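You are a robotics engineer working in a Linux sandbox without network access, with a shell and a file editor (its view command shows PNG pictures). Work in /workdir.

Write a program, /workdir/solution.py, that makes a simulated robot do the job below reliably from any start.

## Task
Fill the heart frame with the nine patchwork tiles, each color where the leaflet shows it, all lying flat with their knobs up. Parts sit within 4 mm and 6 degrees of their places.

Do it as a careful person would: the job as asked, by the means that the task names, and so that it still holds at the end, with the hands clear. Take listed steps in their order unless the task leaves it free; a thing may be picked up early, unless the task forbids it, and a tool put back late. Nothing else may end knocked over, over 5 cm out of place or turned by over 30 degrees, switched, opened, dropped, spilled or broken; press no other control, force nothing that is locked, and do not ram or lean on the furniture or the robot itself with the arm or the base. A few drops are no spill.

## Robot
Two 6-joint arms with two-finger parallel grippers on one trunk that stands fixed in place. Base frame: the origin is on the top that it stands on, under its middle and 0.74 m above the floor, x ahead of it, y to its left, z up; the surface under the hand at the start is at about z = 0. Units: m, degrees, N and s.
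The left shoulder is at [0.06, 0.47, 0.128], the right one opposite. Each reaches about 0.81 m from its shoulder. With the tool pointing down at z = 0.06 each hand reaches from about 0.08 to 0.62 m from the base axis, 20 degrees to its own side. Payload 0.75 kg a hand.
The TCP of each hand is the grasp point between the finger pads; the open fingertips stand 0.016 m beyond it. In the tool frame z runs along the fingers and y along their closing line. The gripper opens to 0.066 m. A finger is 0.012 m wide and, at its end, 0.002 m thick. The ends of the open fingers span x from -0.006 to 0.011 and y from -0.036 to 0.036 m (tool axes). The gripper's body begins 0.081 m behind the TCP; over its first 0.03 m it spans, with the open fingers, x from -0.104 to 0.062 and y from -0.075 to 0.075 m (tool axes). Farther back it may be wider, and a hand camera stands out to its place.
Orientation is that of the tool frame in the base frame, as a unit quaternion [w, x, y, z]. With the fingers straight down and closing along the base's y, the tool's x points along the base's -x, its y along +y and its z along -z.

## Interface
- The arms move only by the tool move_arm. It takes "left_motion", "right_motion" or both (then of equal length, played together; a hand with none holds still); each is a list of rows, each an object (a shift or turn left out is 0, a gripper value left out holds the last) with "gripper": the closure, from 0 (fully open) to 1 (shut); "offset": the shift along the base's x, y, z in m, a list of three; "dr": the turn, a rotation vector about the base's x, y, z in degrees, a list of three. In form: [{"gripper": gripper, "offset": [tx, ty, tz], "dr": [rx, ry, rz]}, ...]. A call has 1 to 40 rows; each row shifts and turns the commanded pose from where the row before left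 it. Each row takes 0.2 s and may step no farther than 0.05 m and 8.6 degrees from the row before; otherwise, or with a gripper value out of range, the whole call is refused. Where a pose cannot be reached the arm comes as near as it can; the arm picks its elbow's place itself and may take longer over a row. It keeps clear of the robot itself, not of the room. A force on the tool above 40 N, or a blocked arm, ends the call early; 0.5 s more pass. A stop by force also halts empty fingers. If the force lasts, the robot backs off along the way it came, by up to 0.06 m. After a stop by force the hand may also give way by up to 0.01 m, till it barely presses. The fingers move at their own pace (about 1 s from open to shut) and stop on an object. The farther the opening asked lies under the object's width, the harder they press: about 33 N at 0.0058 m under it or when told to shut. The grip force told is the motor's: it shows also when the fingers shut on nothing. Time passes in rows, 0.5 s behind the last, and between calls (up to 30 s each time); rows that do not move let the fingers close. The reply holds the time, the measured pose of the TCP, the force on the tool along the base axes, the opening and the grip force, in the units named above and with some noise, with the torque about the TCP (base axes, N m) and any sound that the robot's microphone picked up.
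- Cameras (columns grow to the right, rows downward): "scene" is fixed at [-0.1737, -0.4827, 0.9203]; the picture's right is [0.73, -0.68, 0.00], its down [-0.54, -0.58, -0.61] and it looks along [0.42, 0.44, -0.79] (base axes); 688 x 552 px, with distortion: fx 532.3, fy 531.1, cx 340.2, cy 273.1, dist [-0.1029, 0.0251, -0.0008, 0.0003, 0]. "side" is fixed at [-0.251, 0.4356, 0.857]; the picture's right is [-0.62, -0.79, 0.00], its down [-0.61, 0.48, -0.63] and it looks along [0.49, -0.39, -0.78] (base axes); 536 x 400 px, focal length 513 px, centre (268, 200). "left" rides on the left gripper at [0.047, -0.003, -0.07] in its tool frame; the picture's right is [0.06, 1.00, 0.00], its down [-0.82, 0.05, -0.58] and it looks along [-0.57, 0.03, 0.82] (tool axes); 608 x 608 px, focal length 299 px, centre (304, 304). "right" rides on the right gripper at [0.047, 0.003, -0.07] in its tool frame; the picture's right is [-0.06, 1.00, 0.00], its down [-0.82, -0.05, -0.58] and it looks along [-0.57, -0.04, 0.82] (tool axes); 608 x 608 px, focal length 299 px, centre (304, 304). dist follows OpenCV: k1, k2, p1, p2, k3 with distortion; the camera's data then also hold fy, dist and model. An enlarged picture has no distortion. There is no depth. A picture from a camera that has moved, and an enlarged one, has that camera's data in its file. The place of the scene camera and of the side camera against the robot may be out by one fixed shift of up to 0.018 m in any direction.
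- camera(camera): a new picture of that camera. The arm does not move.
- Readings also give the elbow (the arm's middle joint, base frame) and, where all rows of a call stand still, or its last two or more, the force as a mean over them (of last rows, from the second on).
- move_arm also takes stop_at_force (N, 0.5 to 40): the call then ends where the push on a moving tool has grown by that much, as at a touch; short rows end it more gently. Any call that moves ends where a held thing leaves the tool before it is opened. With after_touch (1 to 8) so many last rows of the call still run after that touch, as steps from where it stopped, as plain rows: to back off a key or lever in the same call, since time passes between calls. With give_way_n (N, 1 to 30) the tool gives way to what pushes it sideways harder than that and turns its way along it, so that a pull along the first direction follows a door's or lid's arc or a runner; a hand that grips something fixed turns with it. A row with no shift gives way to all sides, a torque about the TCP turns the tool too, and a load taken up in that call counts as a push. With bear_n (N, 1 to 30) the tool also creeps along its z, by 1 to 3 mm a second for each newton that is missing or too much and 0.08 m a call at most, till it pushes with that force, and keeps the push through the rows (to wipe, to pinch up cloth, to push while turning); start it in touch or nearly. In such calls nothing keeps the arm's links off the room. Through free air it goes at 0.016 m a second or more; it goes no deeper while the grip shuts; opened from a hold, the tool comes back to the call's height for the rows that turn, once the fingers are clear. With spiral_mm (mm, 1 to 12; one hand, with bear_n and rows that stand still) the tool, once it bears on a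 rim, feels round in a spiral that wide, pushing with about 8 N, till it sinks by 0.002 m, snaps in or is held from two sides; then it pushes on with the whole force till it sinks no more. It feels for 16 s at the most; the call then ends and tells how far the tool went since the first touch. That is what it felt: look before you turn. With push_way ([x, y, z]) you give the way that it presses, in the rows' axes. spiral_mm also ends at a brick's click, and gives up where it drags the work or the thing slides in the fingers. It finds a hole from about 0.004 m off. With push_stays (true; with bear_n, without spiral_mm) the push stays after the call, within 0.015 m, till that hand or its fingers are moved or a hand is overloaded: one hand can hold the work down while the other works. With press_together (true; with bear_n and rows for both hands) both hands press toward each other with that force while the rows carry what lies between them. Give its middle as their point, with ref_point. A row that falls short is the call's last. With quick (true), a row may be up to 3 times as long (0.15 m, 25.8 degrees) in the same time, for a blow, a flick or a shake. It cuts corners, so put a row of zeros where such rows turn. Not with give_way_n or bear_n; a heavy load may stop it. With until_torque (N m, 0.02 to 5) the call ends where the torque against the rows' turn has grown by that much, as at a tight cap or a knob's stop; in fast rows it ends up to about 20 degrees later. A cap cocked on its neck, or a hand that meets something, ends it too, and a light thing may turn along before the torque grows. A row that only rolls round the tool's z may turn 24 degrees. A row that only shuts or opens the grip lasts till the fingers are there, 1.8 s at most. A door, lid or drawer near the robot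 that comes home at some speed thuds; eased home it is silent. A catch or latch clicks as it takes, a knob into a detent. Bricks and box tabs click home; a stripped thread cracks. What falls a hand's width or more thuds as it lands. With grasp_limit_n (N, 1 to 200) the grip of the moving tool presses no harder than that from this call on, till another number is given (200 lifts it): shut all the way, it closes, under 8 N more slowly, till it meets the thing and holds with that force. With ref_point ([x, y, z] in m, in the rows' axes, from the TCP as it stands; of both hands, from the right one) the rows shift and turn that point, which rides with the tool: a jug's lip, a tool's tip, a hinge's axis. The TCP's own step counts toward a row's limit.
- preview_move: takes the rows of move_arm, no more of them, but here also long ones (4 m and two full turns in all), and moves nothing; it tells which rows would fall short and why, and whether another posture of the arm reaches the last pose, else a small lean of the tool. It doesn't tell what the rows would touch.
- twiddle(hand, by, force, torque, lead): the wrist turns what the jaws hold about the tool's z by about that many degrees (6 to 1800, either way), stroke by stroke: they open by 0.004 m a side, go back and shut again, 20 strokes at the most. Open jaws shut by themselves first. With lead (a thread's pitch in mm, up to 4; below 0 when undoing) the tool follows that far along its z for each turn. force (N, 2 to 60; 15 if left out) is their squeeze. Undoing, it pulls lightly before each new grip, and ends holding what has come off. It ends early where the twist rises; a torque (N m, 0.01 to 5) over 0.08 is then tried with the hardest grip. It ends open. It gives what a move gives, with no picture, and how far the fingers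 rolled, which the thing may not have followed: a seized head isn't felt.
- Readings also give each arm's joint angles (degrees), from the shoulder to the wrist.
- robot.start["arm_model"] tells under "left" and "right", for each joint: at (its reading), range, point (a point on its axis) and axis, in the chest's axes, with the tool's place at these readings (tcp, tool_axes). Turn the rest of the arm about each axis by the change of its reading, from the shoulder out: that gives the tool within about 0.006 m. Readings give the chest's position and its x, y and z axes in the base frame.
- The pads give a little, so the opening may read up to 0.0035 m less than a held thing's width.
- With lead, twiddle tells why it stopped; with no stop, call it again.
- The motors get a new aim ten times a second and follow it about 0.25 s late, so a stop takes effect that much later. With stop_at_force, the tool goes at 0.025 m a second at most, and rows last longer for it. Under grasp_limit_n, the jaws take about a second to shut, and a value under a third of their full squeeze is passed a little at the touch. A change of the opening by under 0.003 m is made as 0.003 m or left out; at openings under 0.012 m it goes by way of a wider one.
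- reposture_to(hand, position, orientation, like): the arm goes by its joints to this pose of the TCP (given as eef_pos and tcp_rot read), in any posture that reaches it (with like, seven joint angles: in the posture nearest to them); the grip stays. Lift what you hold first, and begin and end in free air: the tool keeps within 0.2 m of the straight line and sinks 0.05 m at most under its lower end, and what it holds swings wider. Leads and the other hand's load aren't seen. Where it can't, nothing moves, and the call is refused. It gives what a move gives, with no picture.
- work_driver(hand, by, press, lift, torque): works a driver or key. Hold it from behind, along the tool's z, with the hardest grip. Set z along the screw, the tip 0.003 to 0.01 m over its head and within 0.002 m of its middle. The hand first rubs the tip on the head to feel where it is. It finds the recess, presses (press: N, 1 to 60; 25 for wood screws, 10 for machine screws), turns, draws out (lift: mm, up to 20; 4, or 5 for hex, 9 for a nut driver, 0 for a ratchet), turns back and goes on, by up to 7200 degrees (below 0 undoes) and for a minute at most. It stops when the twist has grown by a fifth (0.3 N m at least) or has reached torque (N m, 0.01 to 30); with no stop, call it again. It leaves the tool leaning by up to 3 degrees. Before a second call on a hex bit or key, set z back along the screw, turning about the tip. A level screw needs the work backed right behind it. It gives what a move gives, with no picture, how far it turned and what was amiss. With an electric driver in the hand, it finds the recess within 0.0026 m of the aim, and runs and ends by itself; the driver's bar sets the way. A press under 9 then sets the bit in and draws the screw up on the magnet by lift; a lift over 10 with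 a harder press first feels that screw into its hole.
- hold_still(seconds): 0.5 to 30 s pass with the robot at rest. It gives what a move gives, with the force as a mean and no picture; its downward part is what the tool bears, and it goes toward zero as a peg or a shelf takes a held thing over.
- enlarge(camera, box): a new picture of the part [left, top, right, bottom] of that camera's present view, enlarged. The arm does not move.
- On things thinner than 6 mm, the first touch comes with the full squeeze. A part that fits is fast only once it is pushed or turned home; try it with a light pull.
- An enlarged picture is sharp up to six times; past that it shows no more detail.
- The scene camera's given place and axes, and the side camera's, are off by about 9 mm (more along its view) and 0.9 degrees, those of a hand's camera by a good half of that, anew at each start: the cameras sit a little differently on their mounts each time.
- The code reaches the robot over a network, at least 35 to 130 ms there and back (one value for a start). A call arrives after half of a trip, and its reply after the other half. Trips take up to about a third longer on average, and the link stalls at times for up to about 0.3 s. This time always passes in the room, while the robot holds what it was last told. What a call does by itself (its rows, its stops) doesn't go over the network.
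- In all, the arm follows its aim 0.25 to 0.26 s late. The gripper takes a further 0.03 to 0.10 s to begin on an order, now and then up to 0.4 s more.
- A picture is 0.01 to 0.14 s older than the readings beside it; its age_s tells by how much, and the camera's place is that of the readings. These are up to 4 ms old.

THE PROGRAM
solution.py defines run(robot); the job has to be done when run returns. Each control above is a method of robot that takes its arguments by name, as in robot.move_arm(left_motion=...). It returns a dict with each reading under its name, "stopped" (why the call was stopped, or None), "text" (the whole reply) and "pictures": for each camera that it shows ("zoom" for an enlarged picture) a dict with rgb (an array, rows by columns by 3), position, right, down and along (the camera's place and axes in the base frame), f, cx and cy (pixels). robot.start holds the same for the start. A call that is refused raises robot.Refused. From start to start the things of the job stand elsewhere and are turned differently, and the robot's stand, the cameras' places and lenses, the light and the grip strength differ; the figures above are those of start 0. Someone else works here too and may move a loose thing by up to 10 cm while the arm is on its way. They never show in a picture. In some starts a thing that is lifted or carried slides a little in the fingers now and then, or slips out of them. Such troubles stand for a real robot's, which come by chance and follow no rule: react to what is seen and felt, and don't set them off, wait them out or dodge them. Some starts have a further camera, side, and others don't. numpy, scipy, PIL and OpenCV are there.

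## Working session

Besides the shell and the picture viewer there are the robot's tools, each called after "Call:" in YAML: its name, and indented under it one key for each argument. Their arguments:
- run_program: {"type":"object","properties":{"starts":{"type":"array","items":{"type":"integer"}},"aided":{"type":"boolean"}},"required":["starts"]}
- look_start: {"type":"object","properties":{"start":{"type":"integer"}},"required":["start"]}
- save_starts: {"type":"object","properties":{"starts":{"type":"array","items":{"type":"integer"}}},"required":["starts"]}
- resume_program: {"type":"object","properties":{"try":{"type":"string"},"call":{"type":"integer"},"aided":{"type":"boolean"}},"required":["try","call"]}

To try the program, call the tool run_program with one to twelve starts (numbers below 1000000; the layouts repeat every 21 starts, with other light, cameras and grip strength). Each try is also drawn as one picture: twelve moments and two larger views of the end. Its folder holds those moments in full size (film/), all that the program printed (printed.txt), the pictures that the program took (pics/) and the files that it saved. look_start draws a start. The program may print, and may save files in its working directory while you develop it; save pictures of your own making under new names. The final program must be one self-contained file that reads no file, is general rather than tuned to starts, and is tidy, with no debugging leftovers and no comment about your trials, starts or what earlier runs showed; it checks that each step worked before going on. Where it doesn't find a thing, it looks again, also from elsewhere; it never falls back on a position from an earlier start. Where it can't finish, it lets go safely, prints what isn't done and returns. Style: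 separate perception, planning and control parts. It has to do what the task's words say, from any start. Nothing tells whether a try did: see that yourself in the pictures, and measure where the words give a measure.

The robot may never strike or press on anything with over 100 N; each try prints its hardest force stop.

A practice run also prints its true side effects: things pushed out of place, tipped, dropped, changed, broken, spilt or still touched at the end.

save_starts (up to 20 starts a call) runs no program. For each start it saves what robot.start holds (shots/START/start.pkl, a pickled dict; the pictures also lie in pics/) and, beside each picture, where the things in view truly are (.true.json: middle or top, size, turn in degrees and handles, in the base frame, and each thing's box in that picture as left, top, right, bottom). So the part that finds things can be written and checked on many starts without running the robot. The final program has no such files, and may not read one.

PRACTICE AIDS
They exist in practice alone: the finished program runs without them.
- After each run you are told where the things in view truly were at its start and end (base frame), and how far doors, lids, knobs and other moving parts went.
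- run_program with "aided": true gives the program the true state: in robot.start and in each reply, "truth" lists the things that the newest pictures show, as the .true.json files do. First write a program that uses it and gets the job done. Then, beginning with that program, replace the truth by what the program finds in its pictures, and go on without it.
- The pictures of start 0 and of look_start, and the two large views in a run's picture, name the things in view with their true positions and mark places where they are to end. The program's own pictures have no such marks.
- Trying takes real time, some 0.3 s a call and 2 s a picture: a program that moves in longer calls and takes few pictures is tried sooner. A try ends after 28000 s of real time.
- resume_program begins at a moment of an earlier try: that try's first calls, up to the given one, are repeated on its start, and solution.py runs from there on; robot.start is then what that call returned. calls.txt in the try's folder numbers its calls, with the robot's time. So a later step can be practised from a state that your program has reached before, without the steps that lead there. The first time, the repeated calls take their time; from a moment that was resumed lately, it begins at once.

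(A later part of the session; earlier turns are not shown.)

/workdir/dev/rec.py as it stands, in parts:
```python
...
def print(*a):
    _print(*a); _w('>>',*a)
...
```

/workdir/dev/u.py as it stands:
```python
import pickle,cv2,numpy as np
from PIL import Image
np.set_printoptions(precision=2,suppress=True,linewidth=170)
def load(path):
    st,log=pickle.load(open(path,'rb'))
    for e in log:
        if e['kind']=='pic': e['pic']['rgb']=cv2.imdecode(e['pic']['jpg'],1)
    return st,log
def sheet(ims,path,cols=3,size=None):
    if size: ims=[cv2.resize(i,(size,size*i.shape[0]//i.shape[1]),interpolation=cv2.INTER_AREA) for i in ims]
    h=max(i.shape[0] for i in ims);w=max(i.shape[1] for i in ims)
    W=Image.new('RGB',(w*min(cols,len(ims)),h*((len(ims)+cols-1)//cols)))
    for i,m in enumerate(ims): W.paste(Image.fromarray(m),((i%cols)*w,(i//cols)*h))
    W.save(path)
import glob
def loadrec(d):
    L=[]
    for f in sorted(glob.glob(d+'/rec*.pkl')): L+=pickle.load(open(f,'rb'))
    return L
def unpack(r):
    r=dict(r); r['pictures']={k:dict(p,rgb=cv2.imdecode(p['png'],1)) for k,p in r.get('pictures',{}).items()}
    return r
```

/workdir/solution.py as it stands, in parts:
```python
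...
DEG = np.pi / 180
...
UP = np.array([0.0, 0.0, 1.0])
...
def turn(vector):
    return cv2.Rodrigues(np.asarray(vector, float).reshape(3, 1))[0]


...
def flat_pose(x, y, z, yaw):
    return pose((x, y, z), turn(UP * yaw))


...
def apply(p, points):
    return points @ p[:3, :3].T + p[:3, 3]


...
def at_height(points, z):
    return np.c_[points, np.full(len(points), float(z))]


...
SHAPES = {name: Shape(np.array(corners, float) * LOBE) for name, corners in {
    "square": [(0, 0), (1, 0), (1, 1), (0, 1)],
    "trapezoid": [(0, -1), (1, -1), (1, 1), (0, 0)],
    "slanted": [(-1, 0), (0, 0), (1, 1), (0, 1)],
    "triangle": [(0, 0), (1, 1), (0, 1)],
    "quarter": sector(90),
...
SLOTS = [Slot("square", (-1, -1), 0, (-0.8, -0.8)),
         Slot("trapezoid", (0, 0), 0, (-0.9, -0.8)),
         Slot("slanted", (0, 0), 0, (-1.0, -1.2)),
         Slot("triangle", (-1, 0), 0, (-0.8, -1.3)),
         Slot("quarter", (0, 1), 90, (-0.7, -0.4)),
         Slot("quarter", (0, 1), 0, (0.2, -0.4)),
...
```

Call:
run_program:
  starts: [20,105,127,149,171,193,215,237,259,281,303,325]

```text
start 20: the program ran to its end; ended at 761 s after 363 calls; force stops 0; side effects: none; picture: runs/016_start20/film.png
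truly, at the start (base frame, m): heart frame middle [0.324, -0.045, 0.024], turned -92.0 degrees; square tile middle [0.313, -0.269, 0.024], turned -133.0 degrees; trapezoid tile middle [0.446, 0.23, 0.024], turned -47.0 degrees; slanted tile middle [0.146, -0.279, 0.022], turned -97.0 degrees; triangle tile middle [0.186, 0.227, 0.024], turned -131.0 degrees; quarter tile middle [0.455, -0.376, 0.024], turned 140.0 degrees; quarter tile middle [0.194, 0.324, 0.024], turned 175.0 degrees; quarter tile middle [0.328, 0.271, 0.024], turned -47.0 degrees; wedge tile middle [0.416, -0.253, 0.024], turned -32.0 degrees; wedge tile middle [0.319, 0.159, 0.024], turned -94.0 degrees; patchwork project board middle [0.325, -0.045, 0.005], turned -92.0 degrees; patchwork leaflet middle [0.591, -0.053, 0.133], turned -92.0 degrees
truly, at the end (base frame, m): heart frame middle [0.324, -0.044, 0.024], turned -92.0 degrees; square tile middle [0.262, -0.043, 0.044], turned 178.0 degrees; trapezoid tile middle [0.335, -0.094, 0.044], turned -91.0 degrees; slanted tile middle [0.337, -0.021, 0.044], turned 89.0 degrees; triangle tile middle [0.313, 0.029, 0.044], turned -92.0 degrees; quarter tile middle [0.364, 0.039, 0.044], turned -91.0 degrees; quarter tile middle [0.4, 0.003, 0.044], turned -92.0 degrees; quarter tile middle [0.397, -0.096, 0.044], turned -91.0 degrees; wedge tile middle [0.385, -0.13, 0.044], turned -91.0 degrees; wedge tile middle [0.334, -0.13, 0.044], turned -91.0 degrees; patchwork project board middle [0.325, -0.045, 0.005], turned -92.0 degrees
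All nine tiles are in place.

start 105: the program ran to its end; ended at 798 s after 383 calls; force stops 0; side effects: none; picture: runs/016_start105/film.png
truly, at the start (base frame, m): heart frame middle [0.328, 0.0, 0.024], turned -89.0 degrees; square tile middle [0.33, -0.225, 0.024], turned -130.0 degrees; trapezoid tile middle [0.434, 0.28, 0.024], turned -44.0 degrees; slanted tile middle [0.171, -0.272, 0.021], turned 7.0 degrees; triangle tile middle [0.178, 0.205, 0.024], turned -71.0 degrees; quarter tile middle [0.506, -0.374, 0.022], turned -123.0 degrees; quarter tile middle [0.196, 0.313, 0.024], turned 87.0 degrees; quarter tile middle [0.314, 0.315, 0.024], turned -44.0 degrees; wedge tile middle [0.432, -0.204, 0.024], turned -29.0 degrees; wedge tile middle [0.32, 0.203, 0.024], turned 21.0 degrees; patchwork project board middle [0.329, 0.0, 0.005], turned -89.0 degrees; patchwork leaflet middle [0.595, 0.006, 0.133], turned -89.0 degrees
truly, at the end (base frame, m): heart frame middle [0.328, -0.001, 0.024], turned -89.0 degrees; square tile middle [0.267, -0.002, 0.044], turned -179.0 degrees; trapezoid tile middle [0.342, -0.049, 0.044], turned -88.0 degrees; slanted tile middle [0.34, 0.025, 0.044], turned -88.0 degrees; triangle tile middle [0.314, 0.073, 0.044], turned -88.0 degrees; quarter tile middle [0.363, 0.085, 0.044], turned -87.0 degrees; quarter tile middle [0.401, 0.05, 0.044], turned -88.0 degrees; quarter tile middle [0.403, -0.046, 0.044], turned -87.0 degrees; wedge tile middle [0.393, -0.085, 0.044], turned -88.0 degrees; wedge tile middle [0.343, -0.085, 0.044], turned -88.0 degrees; patchwork project board middle [0.329, 0.0, 0.005], turned -89.0 degrees
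All nine tiles are in place.

start 127: the program ran to its end; ended at 1007 s after 457 calls; force stops 0; side effects: none; picture: runs/016_start127/film.png
truly, at the start (base frame, m): heart frame middle [0.325, -0.014, 0.024], turned -93.0 degrees; square tile middle [0.308, -0.239, 0.024], turned -134.0 degrees; trapezoid tile middle [0.502, 0.315, 0.023], turned 149.0 degrees; slanted tile middle [0.174, -0.346, 0.024], turned -92.0 degrees; triangle tile middle [0.209, 0.249, 0.024], turned -123.0 degrees; quarter tile middle [0.39, -0.392, 0.024], turned 148.0 degrees; quarter tile middle [0.218, 0.388, 0.021], turned 83.0 degrees; quarter tile middle [0.332, 0.339, 0.024], turned 2.0 degrees; wedge tile middle [0.412, -0.225, 0.024], turned -33.0 degrees; wedge tile middle [0.297, 0.183, 0.024], turned 88.0 degrees; patchwork project board middle [0.326, -0.015, 0.005], turned -93.0 degrees; patchwork leaflet middle [0.604, -0.007, 0.133], turned -92.0 degrees
truly, at the end (base frame, m): heart frame middle [0.323, -0.012, 0.024], turned -93.0 degrees; square tile middle [0.262, -0.009, 0.044], turned 177.0 degrees; trapezoid tile middle [0.332, -0.061, 0.044], turned -93.0 degrees; slanted tile middle [0.337, 0.012, 0.044], turned 87.0 degrees; triangle tile middle [0.316, 0.062, 0.044], turned -92.0 degrees; quarter tile middle [0.365, 0.071, 0.044], turned -93.0 degrees; quarter tile middle [0.4, 0.032, 0.044], turned -92.0 degrees; quarter tile middle [0.396, -0.065, 0.044], turned -93.0 degrees; wedge tile middle [0.383, -0.1, 0.044], turned -93.0 degrees; wedge tile middle [0.332, -0.096, 0.044], turned -92.0 degrees; patchwork project board middle [0.326, -0.014, 0.005], turned -93.0 degrees
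All nine tiles are in place.

start 149: the program ran to its end; ended at 878 s after 413 calls; force stops 0; side effects: none; picture: runs/016_start149/film.png
truly, at the start (base frame, m): heart frame middle [0.337, 0.011, 0.024], turned -92.0 degrees; square tile middle [0.326, -0.214, 0.024], turned -133.0 degrees; trapezoid tile middle [0.499, 0.324, 0.025], turned 171.0 degrees; slanted tile middle [0.209, -0.341, 0.024], turned -5.0 degrees; triangle tile middle [0.219, 0.205, 0.024], turned 111.0 degrees; quarter tile middle [0.419, -0.38, 0.022], turned -30.0 degrees; quarter tile middle [0.209, 0.4, 0.023], turned 18.0 degrees; quarter tile middle [0.342, 0.326, 0.024], turned -47.0 degrees; wedge tile middle [0.429, -0.198, 0.024], turned -32.0 degrees; wedge tile middle [0.415, 0.189, 0.024], turned 165.0 degrees; patchwork project board middle [0.338, 0.011, 0.005], turned -92.0 degrees; patchwork leaflet middle [0.614, 0.003, 0.133], turned -93.0 degrees
truly, at the end (base frame, m): heart frame middle [0.336, 0.011, 0.024], turned -91.0 degrees; square tile middle [0.275, 0.012, 0.044], turned -1.0 degrees; trapezoid tile middle [0.347, -0.038, 0.044], turned -91.0 degrees; slanted tile middle [0.35, 0.035, 0.044], turned -91.0 degrees; triangle tile middle [0.325, 0.084, 0.044], turned -90.0 degrees; quarter tile middle [0.377, 0.096, 0.044], turned -91.0 degrees; quarter tile middle [0.413, 0.058, 0.044], turned -93.0 degrees; quarter tile middle [0.409, -0.038, 0.044], turned -93.0 degrees; wedge tile middle [0.397, -0.076, 0.044], turned -91.0 degrees; wedge tile middle [0.348, -0.074, 0.044], turned -90.0 degrees; patchwork project board middle [0.338, 0.011, 0.005], turned -92.0 degrees
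Setback: the green tile is not where it was
All nine tiles are in place.

start 171: the program ran to its end; ended at 834 s after 386 calls; force stops 0; side effects: none; picture: runs/016_start171/film.png
truly, at the start (base frame, m): heart frame middle [0.32, 0.007, 0.024], turned -92.0 degrees; square tile middle [0.283, -0.206, 0.024], turned 154.0 degrees; trapezoid tile middle [0.482, 0.366, 0.024], turned 34.0 degrees; slanted tile middle [0.172, -0.252, 0.024], turned 178.0 degrees; triangle tile middle [0.191, 0.225, 0.024], turned 81.0 degrees; quarter tile middle [0.442, -0.331, 0.024], turned -160.0 degrees; quarter tile middle [0.228, 0.341, 0.024], turned -137.0 degrees; quarter tile middle [0.326, 0.322, 0.024], turned -47.0 degrees; wedge tile middle [0.411, -0.202, 0.024], turned -32.0 degrees; wedge tile middle [0.315, 0.201, 0.024], turned -126.0 degrees; patchwork project board middle [0.321, 0.007, 0.005], turned -92.0 degrees; patchwork leaflet middle [0.598, 0.012, 0.133], turned -93.0 degrees
truly, at the end (base frame, m): heart frame middle [0.32, 0.007, 0.024], turned -92.0 degrees; square tile middle [0.259, 0.009, 0.044], turned -2.0 degrees; trapezoid tile middle [0.33, -0.042, 0.044], turned -93.0 degrees; slanted tile middle [0.333, 0.031, 0.044], turned 88.0 degrees; triangle tile middle [0.311, 0.081, 0.044], turned -93.0 degrees; quarter tile middle [0.362, 0.091, 0.044], turned -93.0 degrees; quarter tile middle [0.396, 0.054, 0.044], turned -93.0 degrees; quarter tile middle [0.393, -0.045, 0.044], turned -93.0 degrees; wedge tile middle [0.38, -0.08, 0.044], turned -93.0 degrees; wedge tile middle [0.331, -0.079, 0.044], turned -93.0 degrees; patchwork project board middle [0.321, 0.007, 0.005], turned -92.0 degrees
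All nine tiles are in place.

start 193: the program ran to its end; ended at 778 s after 367 calls; force stops 0; side effects: none; picture: runs/016_start193/film.png
truly, at the start (base frame, m): heart frame middle [0.35, 0.04, 0.024], turned -89.0 degrees; square tile middle [0.349, -0.185, 0.024], turned -130.0 degrees; trapezoid tile middle [0.477, 0.432, 0.022], turned 5.0 degrees; slanted tile middle [0.243, -0.325, 0.024], turned 100.0 degrees; triangle tile middle [0.243, 0.248, 0.024], turned 46.0 degrees; quarter tile middle [0.392, -0.35, 0.022], turned 61.0 degrees; quarter tile middle [0.201, 0.392, 0.024], turned -150.0 degrees; quarter tile middle [0.34, 0.355, 0.024], turned -44.0 degrees; wedge tile middle [0.452, -0.165, 0.024], turned -29.0 degrees; wedge tile middle [0.464, 0.284, 0.024], turned -85.0 degrees; patchwork project board middle [0.351, 0.04, 0.005], turned -89.0 degrees
truly, at the end (base frame, m): heart frame middle [0.35, 0.04, 0.024], turned -89.0 degrees; square tile middle [0.289, 0.039, 0.044], turned -179.0 degrees; trapezoid tile middle [0.363, -0.009, 0.044], turned -89.0 degrees; slanted tile middle [0.362, 0.064, 0.044], turned -89.0 degrees; triangle tile middle [0.337, 0.113, 0.044], turned -89.0 degrees; quarter tile middle [0.387, 0.125, 0.044], turned -89.0 degrees; quarter tile middle [0.425, 0.09, 0.044], turned -90.0 degrees; quarter tile middle [0.426, -0.007, 0.044], turned -89.0 degrees; wedge tile middle [0.414, -0.043, 0.044], turned -90.0 degrees; wedge tile middle [0.364, -0.044, 0.044], turned -90.0 degrees; patchwork project board middle [0.351, 0.04, 0.005], turned -89.0 degrees
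Setback: the green tile is not where it was
All nine tiles are in place.

start 215: the program ran to its end; ended at 945 s after 436 calls; force stops 0; side effects: none; picture: runs/016_start215/film.png
truly, at the start (base frame, m): heart frame middle [0.37, -0.015, 0.024], turned -95.0 degrees; square tile middle [0.291, -0.328, 0.024], turned 165.0 degrees; trapezoid tile middle [0.537, 0.279, 0.024], turned -3.0 degrees; slanted tile middle [0.186, -0.204, 0.022], turned -109.0 degrees; triangle tile middle [0.283, 0.203, 0.024], turned 40.0 degrees; quarter tile middle [0.49, -0.367, 0.024], turned 27.0 degrees; quarter tile middle [0.294, 0.322, 0.024], turned -140.0 degrees; quarter tile middle [0.39, 0.3, 0.024], turned -50.0 degrees; wedge tile middle [0.451, -0.228, 0.024], turned -35.0 degrees; wedge tile middle [0.384, 0.188, 0.024], turned 15.0 degrees; patchwork project board middle [0.37, -0.015, 0.005], turned -95.0 degrees; patchwork leaflet middle [0.636, -0.037, 0.133], turned -95.0 degrees
truly, at the end (base frame, m): heart frame middle [0.368, -0.016, 0.024], turned -95.0 degrees; square tile middle [0.308, -0.011, 0.044], turned -5.0 degrees; trapezoid tile middle [0.376, -0.066, 0.044], turned -95.0 degrees; slanted tile middle [0.383, 0.007, 0.044], turned 85.0 degrees; triangle tile middle [0.363, 0.058, 0.044], turned -95.0 degrees; quarter tile middle [0.413, 0.065, 0.044], turned -94.0 degrees; quarter tile middle [0.446, 0.026, 0.044], turned -95.0 degrees; quarter tile middle [0.439, -0.071, 0.044], turned -94.0 degrees; wedge tile middle [0.425, -0.105, 0.044], turned -95.0 degrees; wedge tile middle [0.375, -0.102, 0.044], turned -95.0 degrees; patchwork project board middle [0.37, -0.015, 0.005], turned -95.0 degrees
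Setback: the scarlet tile is not where it was
All nine tiles are in place.

start 237: the program ran to its end; ended at 782 s after 370 calls; force stops 0; side effects: none; picture: runs/016_start237/film.png
truly, at the start (base frame, m): heart frame middle [0.264, 0.023, 0.024], turned 167.0 degrees; square tile middle [0.335, -0.223, 0.024], turned -138.0 degrees; trapezoid tile middle [0.511, 0.263, 0.024], turned -52.0 degrees; slanted tile middle [0.204, -0.223, 0.024], turned 174.0 degrees; triangle tile middle [0.258, 0.245, 0.024], turned 116.0 degrees; quarter tile middle [0.387, -0.382, 0.024], turned -146.0 degrees; quarter tile middle [0.234, 0.348, 0.021], turned 2.0 degrees; quarter tile middle [0.396, 0.314, 0.024], turned -52.0 degrees; wedge tile middle [0.243, -0.385, 0.017], turned 135.0 degrees; wedge tile middle [0.493, 0.079, 0.024], turned 83.0 degrees; patchwork project board middle [0.366, 0.0, 0.005], turned -97.0 degrees; patchwork leaflet middle [0.631, -0.031, 0.133], turned -97.0 degrees
truly, at the end (base frame, m): heart frame middle [0.264, 0.024, 0.024], turned 167.0 degrees; square tile middle [0.277, 0.083, 0.044], turned -13.0 degrees; trapezoid tile middle [0.212, 0.022, 0.044], turned 167.0 degrees; slanted tile middle [0.283, 0.006, 0.044], turned -13.0 degrees; triangle tile middle [0.337, 0.019, 0.044], turned 166.0 degrees; quarter tile middle [0.338, -0.032, 0.044], turned 167.0 degrees; quarter tile middle [0.294, -0.06, 0.044], turned 167.0 degrees; quarter tile middle [0.199, -0.039, 0.044], turned 168.0 degrees; wedge tile middle [0.167, -0.019, 0.044], turned 167.0 degrees; wedge tile middle [0.177, 0.03, 0.044], turned 167.0 degrees; patchwork project board middle [0.366, 0.0, 0.005], turned -97.0 degrees
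Setback: the red tile is not where it was
All nine tiles are in place.

start 259: the program ran to its end; ended at 836 s after 380 calls; force stops 0; side effects: none; picture: runs/016_start259/film.png
truly, at the start (base frame, m): heart frame middle [0.329, 0.006, 0.024], turned -91.0 degrees; square tile middle [0.292, -0.343, 0.024], turned -179.0 degrees; trapezoid tile middle [0.493, 0.335, 0.024], turned -44.0 degrees; slanted tile middle [0.162, -0.278, 0.023], turned 141.0 degrees; triangle tile middle [0.229, 0.218, 0.024], turned 44.0 degrees; quarter tile middle [0.481, -0.352, 0.023], turned -84.0 degrees; quarter tile middle [0.232, 0.338, 0.024], turned -136.0 degrees; quarter tile middle [0.33, 0.321, 0.024], turned -46.0 degrees; wedge tile middle [0.424, -0.202, 0.024], turned -31.0 degrees; wedge tile middle [0.331, 0.209, 0.024], turned 19.0 degrees; patchwork project board middle [0.33, 0.006, 0.005], turned -91.0 degrees; patchwork leaflet middle [0.599, -0.042, 0.133], turned -92.0 degrees
truly, at the end (base frame, m): heart frame middle [0.329, 0.006, 0.024], turned -91.0 degrees; square tile middle [0.268, 0.007, 0.044], turned -2.0 degrees; trapezoid tile middle [0.339, -0.043, 0.044], turned -91.0 degrees; slanted tile middle [0.342, 0.031, 0.044], turned -91.0 degrees; triangle tile middle [0.319, 0.08, 0.044], turned -91.0 degrees; quarter tile middle [0.369, 0.09, 0.044], turned -92.0 degrees; quarter tile middle [0.403, 0.055, 0.044], turned -92.0 degrees; quarter tile middle [0.403, -0.044, 0.044], turned -90.0 degrees; wedge tile middle [0.391, -0.08, 0.044], turned -91.0 degrees; wedge tile middle [0.341, -0.08, 0.044], turned -91.0 degrees; patchwork project board middle [0.33, 0.006, 0.005], turned -91.0 degrees
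All nine tiles are in place.

start 281: the program ran to its end; ended at 888 s after 402 calls; force stops 0; side effects: none; picture: runs/016_start281/film.png
truly, at the start (base frame, m): heart frame middle [0.367, 0.008, 0.024], turned -90.0 degrees; square tile middle [0.246, -0.189, 0.024], turned 90.0 degrees; trapezoid tile middle [0.538, 0.335, 0.021], turned 55.0 degrees; slanted tile middle [0.274, -0.351, 0.024], turned 73.0 degrees; triangle tile middle [0.261, 0.216, 0.024], turned 45.0 degrees; quarter tile middle [0.514, -0.347, 0.024], turned -77.0 degrees; quarter tile middle [0.208, 0.389, 0.024], turned -135.0 degrees; quarter tile middle [0.359, 0.323, 0.024], turned -45.0 degrees; wedge tile middle [0.468, -0.197, 0.024], turned -30.0 degrees; wedge tile middle [0.363, 0.201, 0.024], turned -76.0 degrees; patchwork project board middle [0.368, 0.008, 0.005], turned -90.0 degrees; patchwork leaflet middle [0.635, 0.01, 0.133], turned -90.0 degrees
truly, at the end (base frame, m): heart frame middle [0.367, 0.008, 0.024], turned -89.0 degrees; square tile middle [0.306, 0.007, 0.044], turned -89.0 degrees; trapezoid tile middle [0.38, -0.04, 0.044], turned -88.0 degrees; slanted tile middle [0.379, 0.033, 0.044], turned 92.0 degrees; triangle tile middle [0.354, 0.082, 0.044], turned -89.0 degrees; quarter tile middle [0.404, 0.094, 0.044], turned -88.0 degrees; quarter tile middle [0.441, 0.058, 0.044], turned -89.0 degrees; quarter tile middle [0.442, -0.039, 0.044], turned -89.0 degrees; wedge tile middle [0.431, -0.076, 0.044], turned -89.0 degrees; wedge tile middle [0.381, -0.077, 0.044], turned -89.0 degrees; patchwork project board middle [0.368, 0.008, 0.005], turned -90.0 degrees
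All nine tiles are in place.

start 303: the program ran to its end; ended at 752 s after 360 calls; force stops 0; side effects: none; picture: runs/016_start303/film.png
truly, at the start (base frame, m): heart frame middle [0.356, 0.037, 0.024], turned -90.0 degrees; square tile middle [0.351, -0.188, 0.024], turned -131.0 degrees; trapezoid tile middle [0.471, 0.315, 0.024], turned -45.0 degrees; slanted tile middle [0.195, -0.291, 0.023], turned 15.0 degrees; triangle tile middle [0.252, 0.247, 0.024], turned 45.0 degrees; quarter tile middle [0.517, -0.359, 0.02], turned 0.0 degrees; quarter tile middle [0.253, 0.367, 0.024], turned -135.0 degrees; quarter tile middle [0.351, 0.353, 0.024], turned -45.0 degrees; wedge tile middle [0.454, -0.169, 0.024], turned -30.0 degrees; wedge tile middle [0.354, 0.241, 0.024], turned 20.0 degrees; patchwork project board middle [0.356, 0.037, 0.005], turned -90.0 degrees; patchwork leaflet middle [0.639, -0.004, 0.133], turned -94.0 degrees
truly, at the end (base frame, m): heart frame middle [0.355, 0.037, 0.024], turned -90.0 degrees; square tile middle [0.294, 0.037, 0.044], turned -90.0 degrees; trapezoid tile middle [0.366, -0.011, 0.044], turned -90.0 degrees; slanted tile middle [0.367, 0.062, 0.044], turned -90.0 degrees; triangle tile middle [0.344, 0.111, 0.044], turned -90.0 degrees; quarter tile middle [0.394, 0.123, 0.044], turned -90.0 degrees; quarter tile middle [0.429, 0.087, 0.044], turned -90.0 degrees; quarter tile middle [0.43, -0.011, 0.044], turned -90.0 degrees; wedge tile middle [0.418, -0.048, 0.044], turned -90.0 degrees; wedge tile middle [0.368, -0.047, 0.044], turned -90.0 degrees; patchwork project board middle [0.356, 0.037, 0.005], turned -90.0 degrees
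Setback: the purple tile is not where it was
All nine tiles are in place.

start 325: the program ran to its end; ended at 843 s after 414 calls; force stops 0; side effects: none; picture: runs/016_start325/film.png
truly, at the start (base frame, m): heart frame middle [0.314, -0.002, 0.024], turned -92.0 degrees; square tile middle [0.296, -0.246, 0.024], turned 161.0 degrees; trapezoid tile middle [0.481, 0.348, 0.024], turned 117.0 degrees; slanted tile middle [0.176, -0.232, 0.024], turned 179.0 degrees; triangle tile middle [0.203, 0.244, 0.024], turned -99.0 degrees; quarter tile middle [0.445, -0.356, 0.024], turned -23.0 degrees; quarter tile middle [0.203, 0.382, 0.024], turned -101.0 degrees; quarter tile middle [0.323, 0.367, 0.024], turned -98.0 degrees; wedge tile middle [0.258, -0.359, 0.024], turned 158.0 degrees; wedge tile middle [0.318, 0.202, 0.024], turned 18.0 degrees; patchwork project board middle [0.315, -0.002, 0.005], turned -92.0 degrees; patchwork leaflet middle [0.6, 0.028, 0.133], turned -89.0 degrees
truly, at the end (base frame, m): heart frame middle [0.314, -0.002, 0.024], turned -92.0 degrees; square tile middle [0.253, 0.0, 0.044], turned 88.0 degrees; trapezoid tile middle [0.326, -0.051, 0.044], turned -90.0 degrees; slanted tile middle [0.328, 0.022, 0.044], turned -91.0 degrees; triangle tile middle [0.304, 0.072, 0.044], turned -92.0 degrees; quarter tile middle [0.355, 0.083, 0.044], turned -91.0 degrees; quarter tile middle [0.391, 0.045, 0.044], turned -93.0 degrees; quarter tile middle [0.387, -0.053, 0.044], turned -91.0 degrees; wedge tile middle [0.375, -0.088, 0.044], turned -92.0 degrees; wedge tile middle [0.326, -0.088, 0.044], turned -91.0 degrees; patchwork project board middle [0.315, -0.002, 0.005], turned -92.0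 degrees
Setback: a pose is beyond the left arm's reach
All nine tiles are in place.
```

```bash
cd /workdir && cp -r src bak/v4 && cp solution.py bak/final_v4.py; ls runs/016_start20 runs/016_start20/film; ls runs/016_start20/pics | tail -4; tail -3 runs/016_start20/calls.txt | cut -c1-200
```

```text
runs/016_start20:
calls.txt
film
film.png
pics
printed.txt
solution.py

runs/016_start20/film:
00_0s.png
01_23s.png
02_69s.png
03_94s.png
04_122s.png
05_159s.png
06_234s.png
07_295s.png
08_374s.png
09_466s.png
10_645s.png
11_761s.png
409_zoom.json
409_zoom.png
410_zoom.json
410_zoom.png
361 756.9 s enlarge
362 757.3 s enlarge
363 761.1 s move_arm
```

View /workdir/runs/016_start20/film.png

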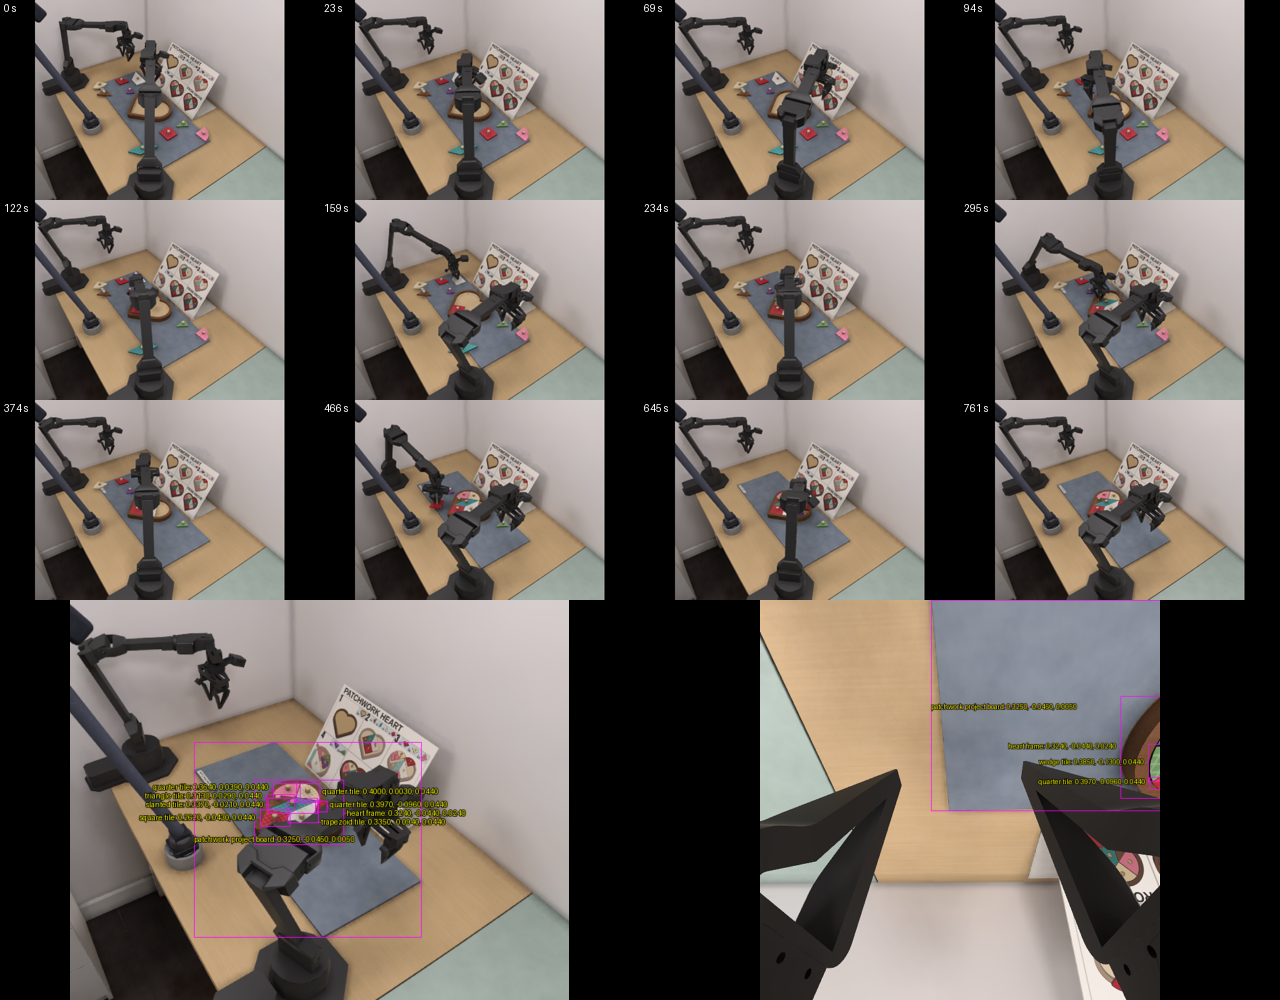

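```bash
cd /workdir/dev && cmp ../solution.py ../bak/final_v4.py && cat > t_end.py <<'E'
# rows: start, then x y yaw (mm, deg) of frame, square, trapezoid, slanted, triangle, 3 quarters, 2 wedges
from lib import *
np.set_printoptions(precision=1,suppress=True,linewidth=200,floatmode='fixed')
A=flat_pose(0,0,0,45*DEG);nom=[]
for k in (0,1,2,3,4,5,6,8,7):
    s=SLOTS[k];P=apply(A@s.pose,at_height(SHAPES[s.kind].core,0))[:,:2]
    nom.append(((P.max(0)+P.min(0))/2+[0,-0.10925+0.07*2**.5])*1e3)
per=np.array([90,360,180]+[360]*6)
for l in sys.stdin:
    v=np.array(l.split(),float);f=v[1:4];t=v[4:].reshape(9,3)
    loc=(t[:,:2]-f[:2])@turn(UP*f[2]*DEG)[:2,:2]
    print(int(v[0]),'mm',np.linalg.norm(loc-nom,axis=1),'deg',abs((t[:,2]-f[2]+per/2)%per-per/2).max())
E
python t_end.py <<'E'
20 324 -44 -92 262 -43 178 335 -94 -91 337 -21 89 313 29 -92 364 39 -91 400 3 -92 397 -96 -91 385 -130 -91 334 -130 -91
105 328 -1 -89 267 -2 -179 342 -49 -88 340 25 -88 314 73 -88 363 85 -87 401 50 -88 403 -46 -87 393 -85 -88 343 -85 -88
127 323 -12 -93 262 -9 177 332 -61 -93 337 12 87 316 62 -92 365 71 -93 400 32 -92 396 -65 -93 383 -100 -93 332 -96 -92
149 336 11 -91 275 12 -1 347 -38 -91 350 35 -91 325 84 -90 377 96 -91 413 58 -93 409 -38 -93 397 -76 -91 348 -74 -90
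171 320 7 -92 259 9 -2 330 -42 -93 333 31 88 311 81 -93 362 91 -93 396 54 -93 393 -45 -93 380 -80 -93 331 -79 -93
193 350 40 -89 289 39 -179 363 -9 -89 362 64 -89 337 113 -89 387 125 -89 425 90 -90 426 -7 -89 414 -43 -90 364 -44 -90
215 368 -16 -95 308 -11 -5 376 -66 -95 383 7 85 363 58 -95 413 65 -94 446 26 -95 439 -71 -94 425 -105 -95 375 -102 -95
237 264 24 167 277 83 -13 212 22 167 283 6 -13 337 19 166 338 -32 167 294 -60 167 199 -39 168 167 -19 167 177 30 167
259 329 6 -91 268 7 -2 339 -43 -91 342 31 -91 319 80 -91 369 90 -92 403 55 -92 403 -44 -90 391 -80 -91 341 -80 -91
281 367 8 -89 306 7 -89 380 -40 -88 379 33 92 354 82 -89 404 94 -88 441 58 -89 442 -39 -89 431 -76 -89 381 -77 -89
303 355 37 -90 294 37 -90 366 -11 -90 367 62 -90 344 111 -90 394 123 -90 429 87 -90 430 -11 -90 418 -48 -90 368 -47 -90
325 314 -2 -92 253 0 88 326 -51 -90 328 22 -91 304 72 -92 355 83 -91 391 45 -93 387 -53 -91 375 -88 -92 326 -88 -91
E
cat > t_sheet.py <<'E'
import glob,sys,cv2
from u import sheet
ims=[]
for d in sorted(glob.glob('/workdir/runs/'+sys.argv[1])):
    f=sorted(glob.glob(d+'/pics/*_right.png')+glob.glob(d+'/pics/*_left.png'))
    if f: ims.append(cv2.putText(cv2.imread(f[-1])[:420,:,::-1].copy(),d.split('start')[-1],(5,30),0,1,(255,255,0),2))
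sheet(ims,'/workdir/tmp/a.png',4,size=400)
E
rm -f ../tmp/a.png; python t_sheet.py '016*'; python - <<'E'
import cv2
im=cv2.imread('/workdir/runs/016_start20/film/11_761s.png');print(im.shape)
h,w=im.shape[:2]
cv2.imwrite('/workdir/tmp/b.png',cv2.resize(cv2.imread('/workdir/start0/pics/000_side.png')[0:220,130:400],None,fx=3,fy=3,interpolation=cv2.INTER_CUBIC))
E
```

```text
20 mm [2.5 1.1 2.7 3.6 2.2 0.3 0.2 1.7 1.8] deg 1.0
105 mm [1.3 1.1 2.3 2.5 2.8 0.7 3.2 0.4 1.8] deg 2.0
127 mm [1.3 2.3 1.8 0.7 1.7 1.5 1.2 1.2 2.6] deg 1.0
149 mm [1.3 1.9 1.0 2.3 0.9 2.0 1.9 1.2 1.5] deg 2.0
171 mm [1.3 2.1 2.4 1.4 0.6 0.3 0.2 1.0 0.8] deg 1.0
193 mm [1.3 1.6 2.3 1.6 0.9 1.5 1.3 1.8 2.6] deg 1.0
215 mm [0.5 1.4 1.6 1.3 1.5 1.0 1.3 2.0 0.6] deg 1.0
237 mm [0.9 1.0 2.5 2.1 1.3 1.5 1.5 0.7 1.2] deg 1.0
259 mm [1.3 2.9 2.0 1.0 0.7 1.6 0.9 0.7 1.3] deg 1.0
281 mm [1.3 1.9 2.1 1.5 0.9 0.9 1.3 1.2 2.3] deg 1.0
303 mm [1.2 3.0 2.5 0.7 1.2 0.7 1.6 0.9 2.4] deg 0.0
325 mm [1.3 0.6 1.4 2.3 2.0 0.8 1.1 1.7 0.2] deg 2.0
(400, 640, 3)
```

View /workdir/tmp/a.png

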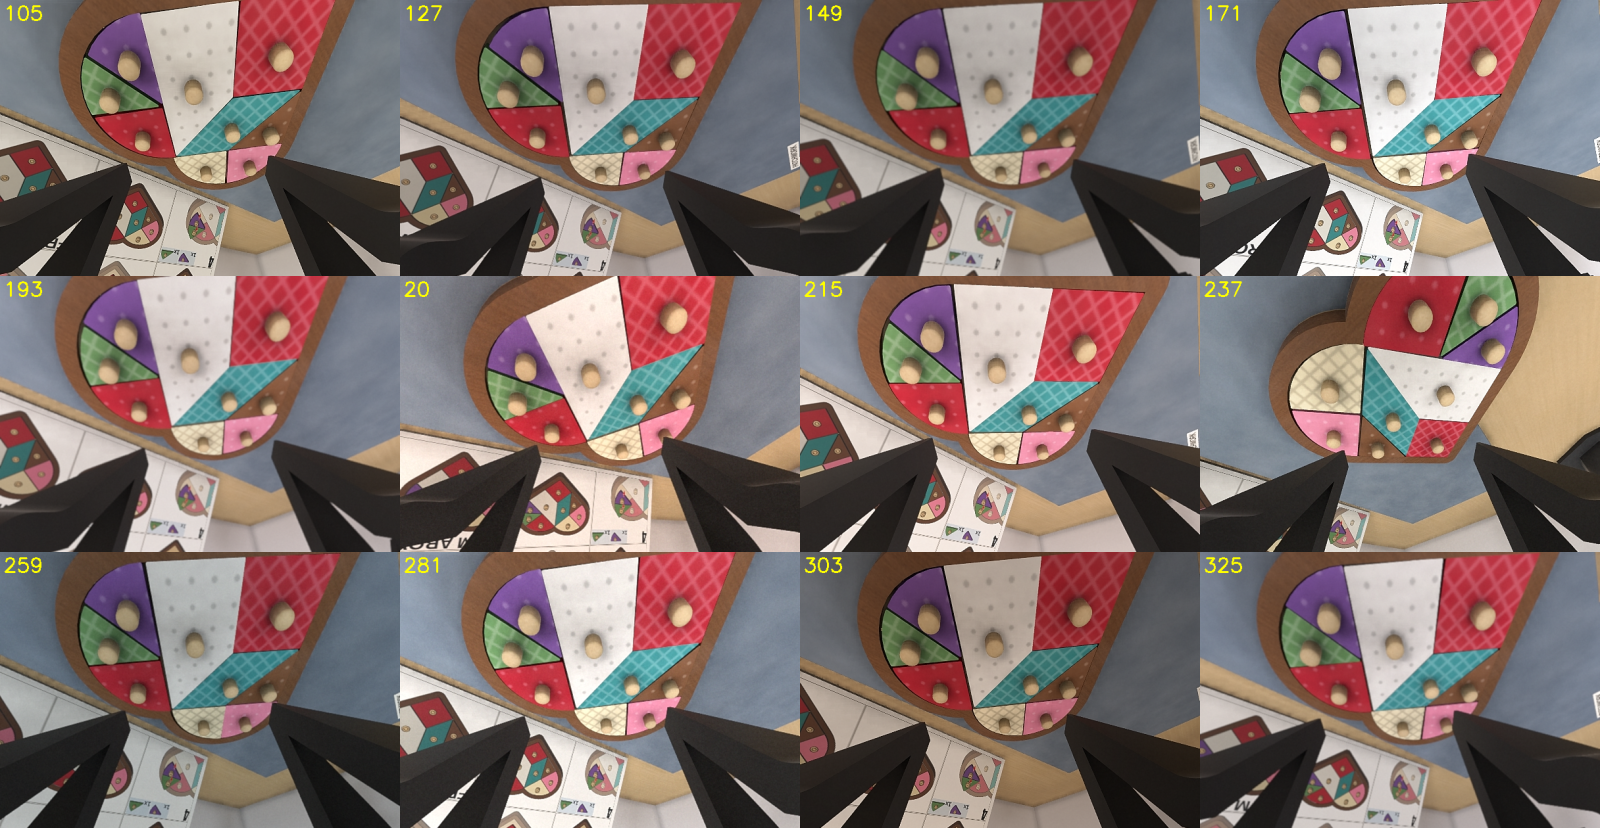

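```bash
cd /workdir && cmp solution.py bak/final_v4.py && echo same && wc -l solution.py && cat dev/t_end.py && cat dev/t_sheet.py && ls
```

```text
same
1944 solution.py
# rows: start, then x y yaw (mm, deg) of frame, square, trapezoid, slanted, triangle, 3 quarters, 2 wedges
from lib import *
np.set_printoptions(precision=1,suppress=True,linewidth=200,floatmode='fixed')
A=flat_pose(0,0,0,45*DEG);nom=[]
for k in (0,1,2,3,4,5,6,8,7):
    s=SLOTS[k];P=apply(A@s.pose,at_height(SHAPES[s.kind].core,0))[:,:2]
    nom.append(((P.max(0)+P.min(0))/2+[0,-0.10925+0.07*2**.5])*1e3)
per=np.array([90,360,180]+[360]*6)
for l in sys.stdin:
    v=np.array(l.split(),float);f=v[1:4];t=v[4:].reshape(9,3)
    loc=(t[:,:2]-f[:2])@turn(UP*f[2]*DEG)[:2,:2]
    print(int(v[0]),'mm',np.linalg.norm(loc-nom,axis=1),'deg',abs((t[:,2]-f[2]+per/2)%per-per/2).max())
import glob,sys,cv2
from u import sheet
ims=[]
for d in sorted(glob.glob('/workdir/runs/'+sys.argv[1])):
    f=sorted(glob.glob(d+'/pics/*_right.png')+glob.glob(d+'/pics/*_left.png'))
    if f: ims.append(cv2.putText(cv2.imread(f[-1])[:420,:,::-1].copy(),d.split('start')[-1],(5,30),0,1,(255,255,0),2))
sheet(ims,'/workdir/tmp/a.png',4,size=400)
__pycache__
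bak
build.sh
dev
pics
runs
shots
solution.py
src
start0
tmp
```

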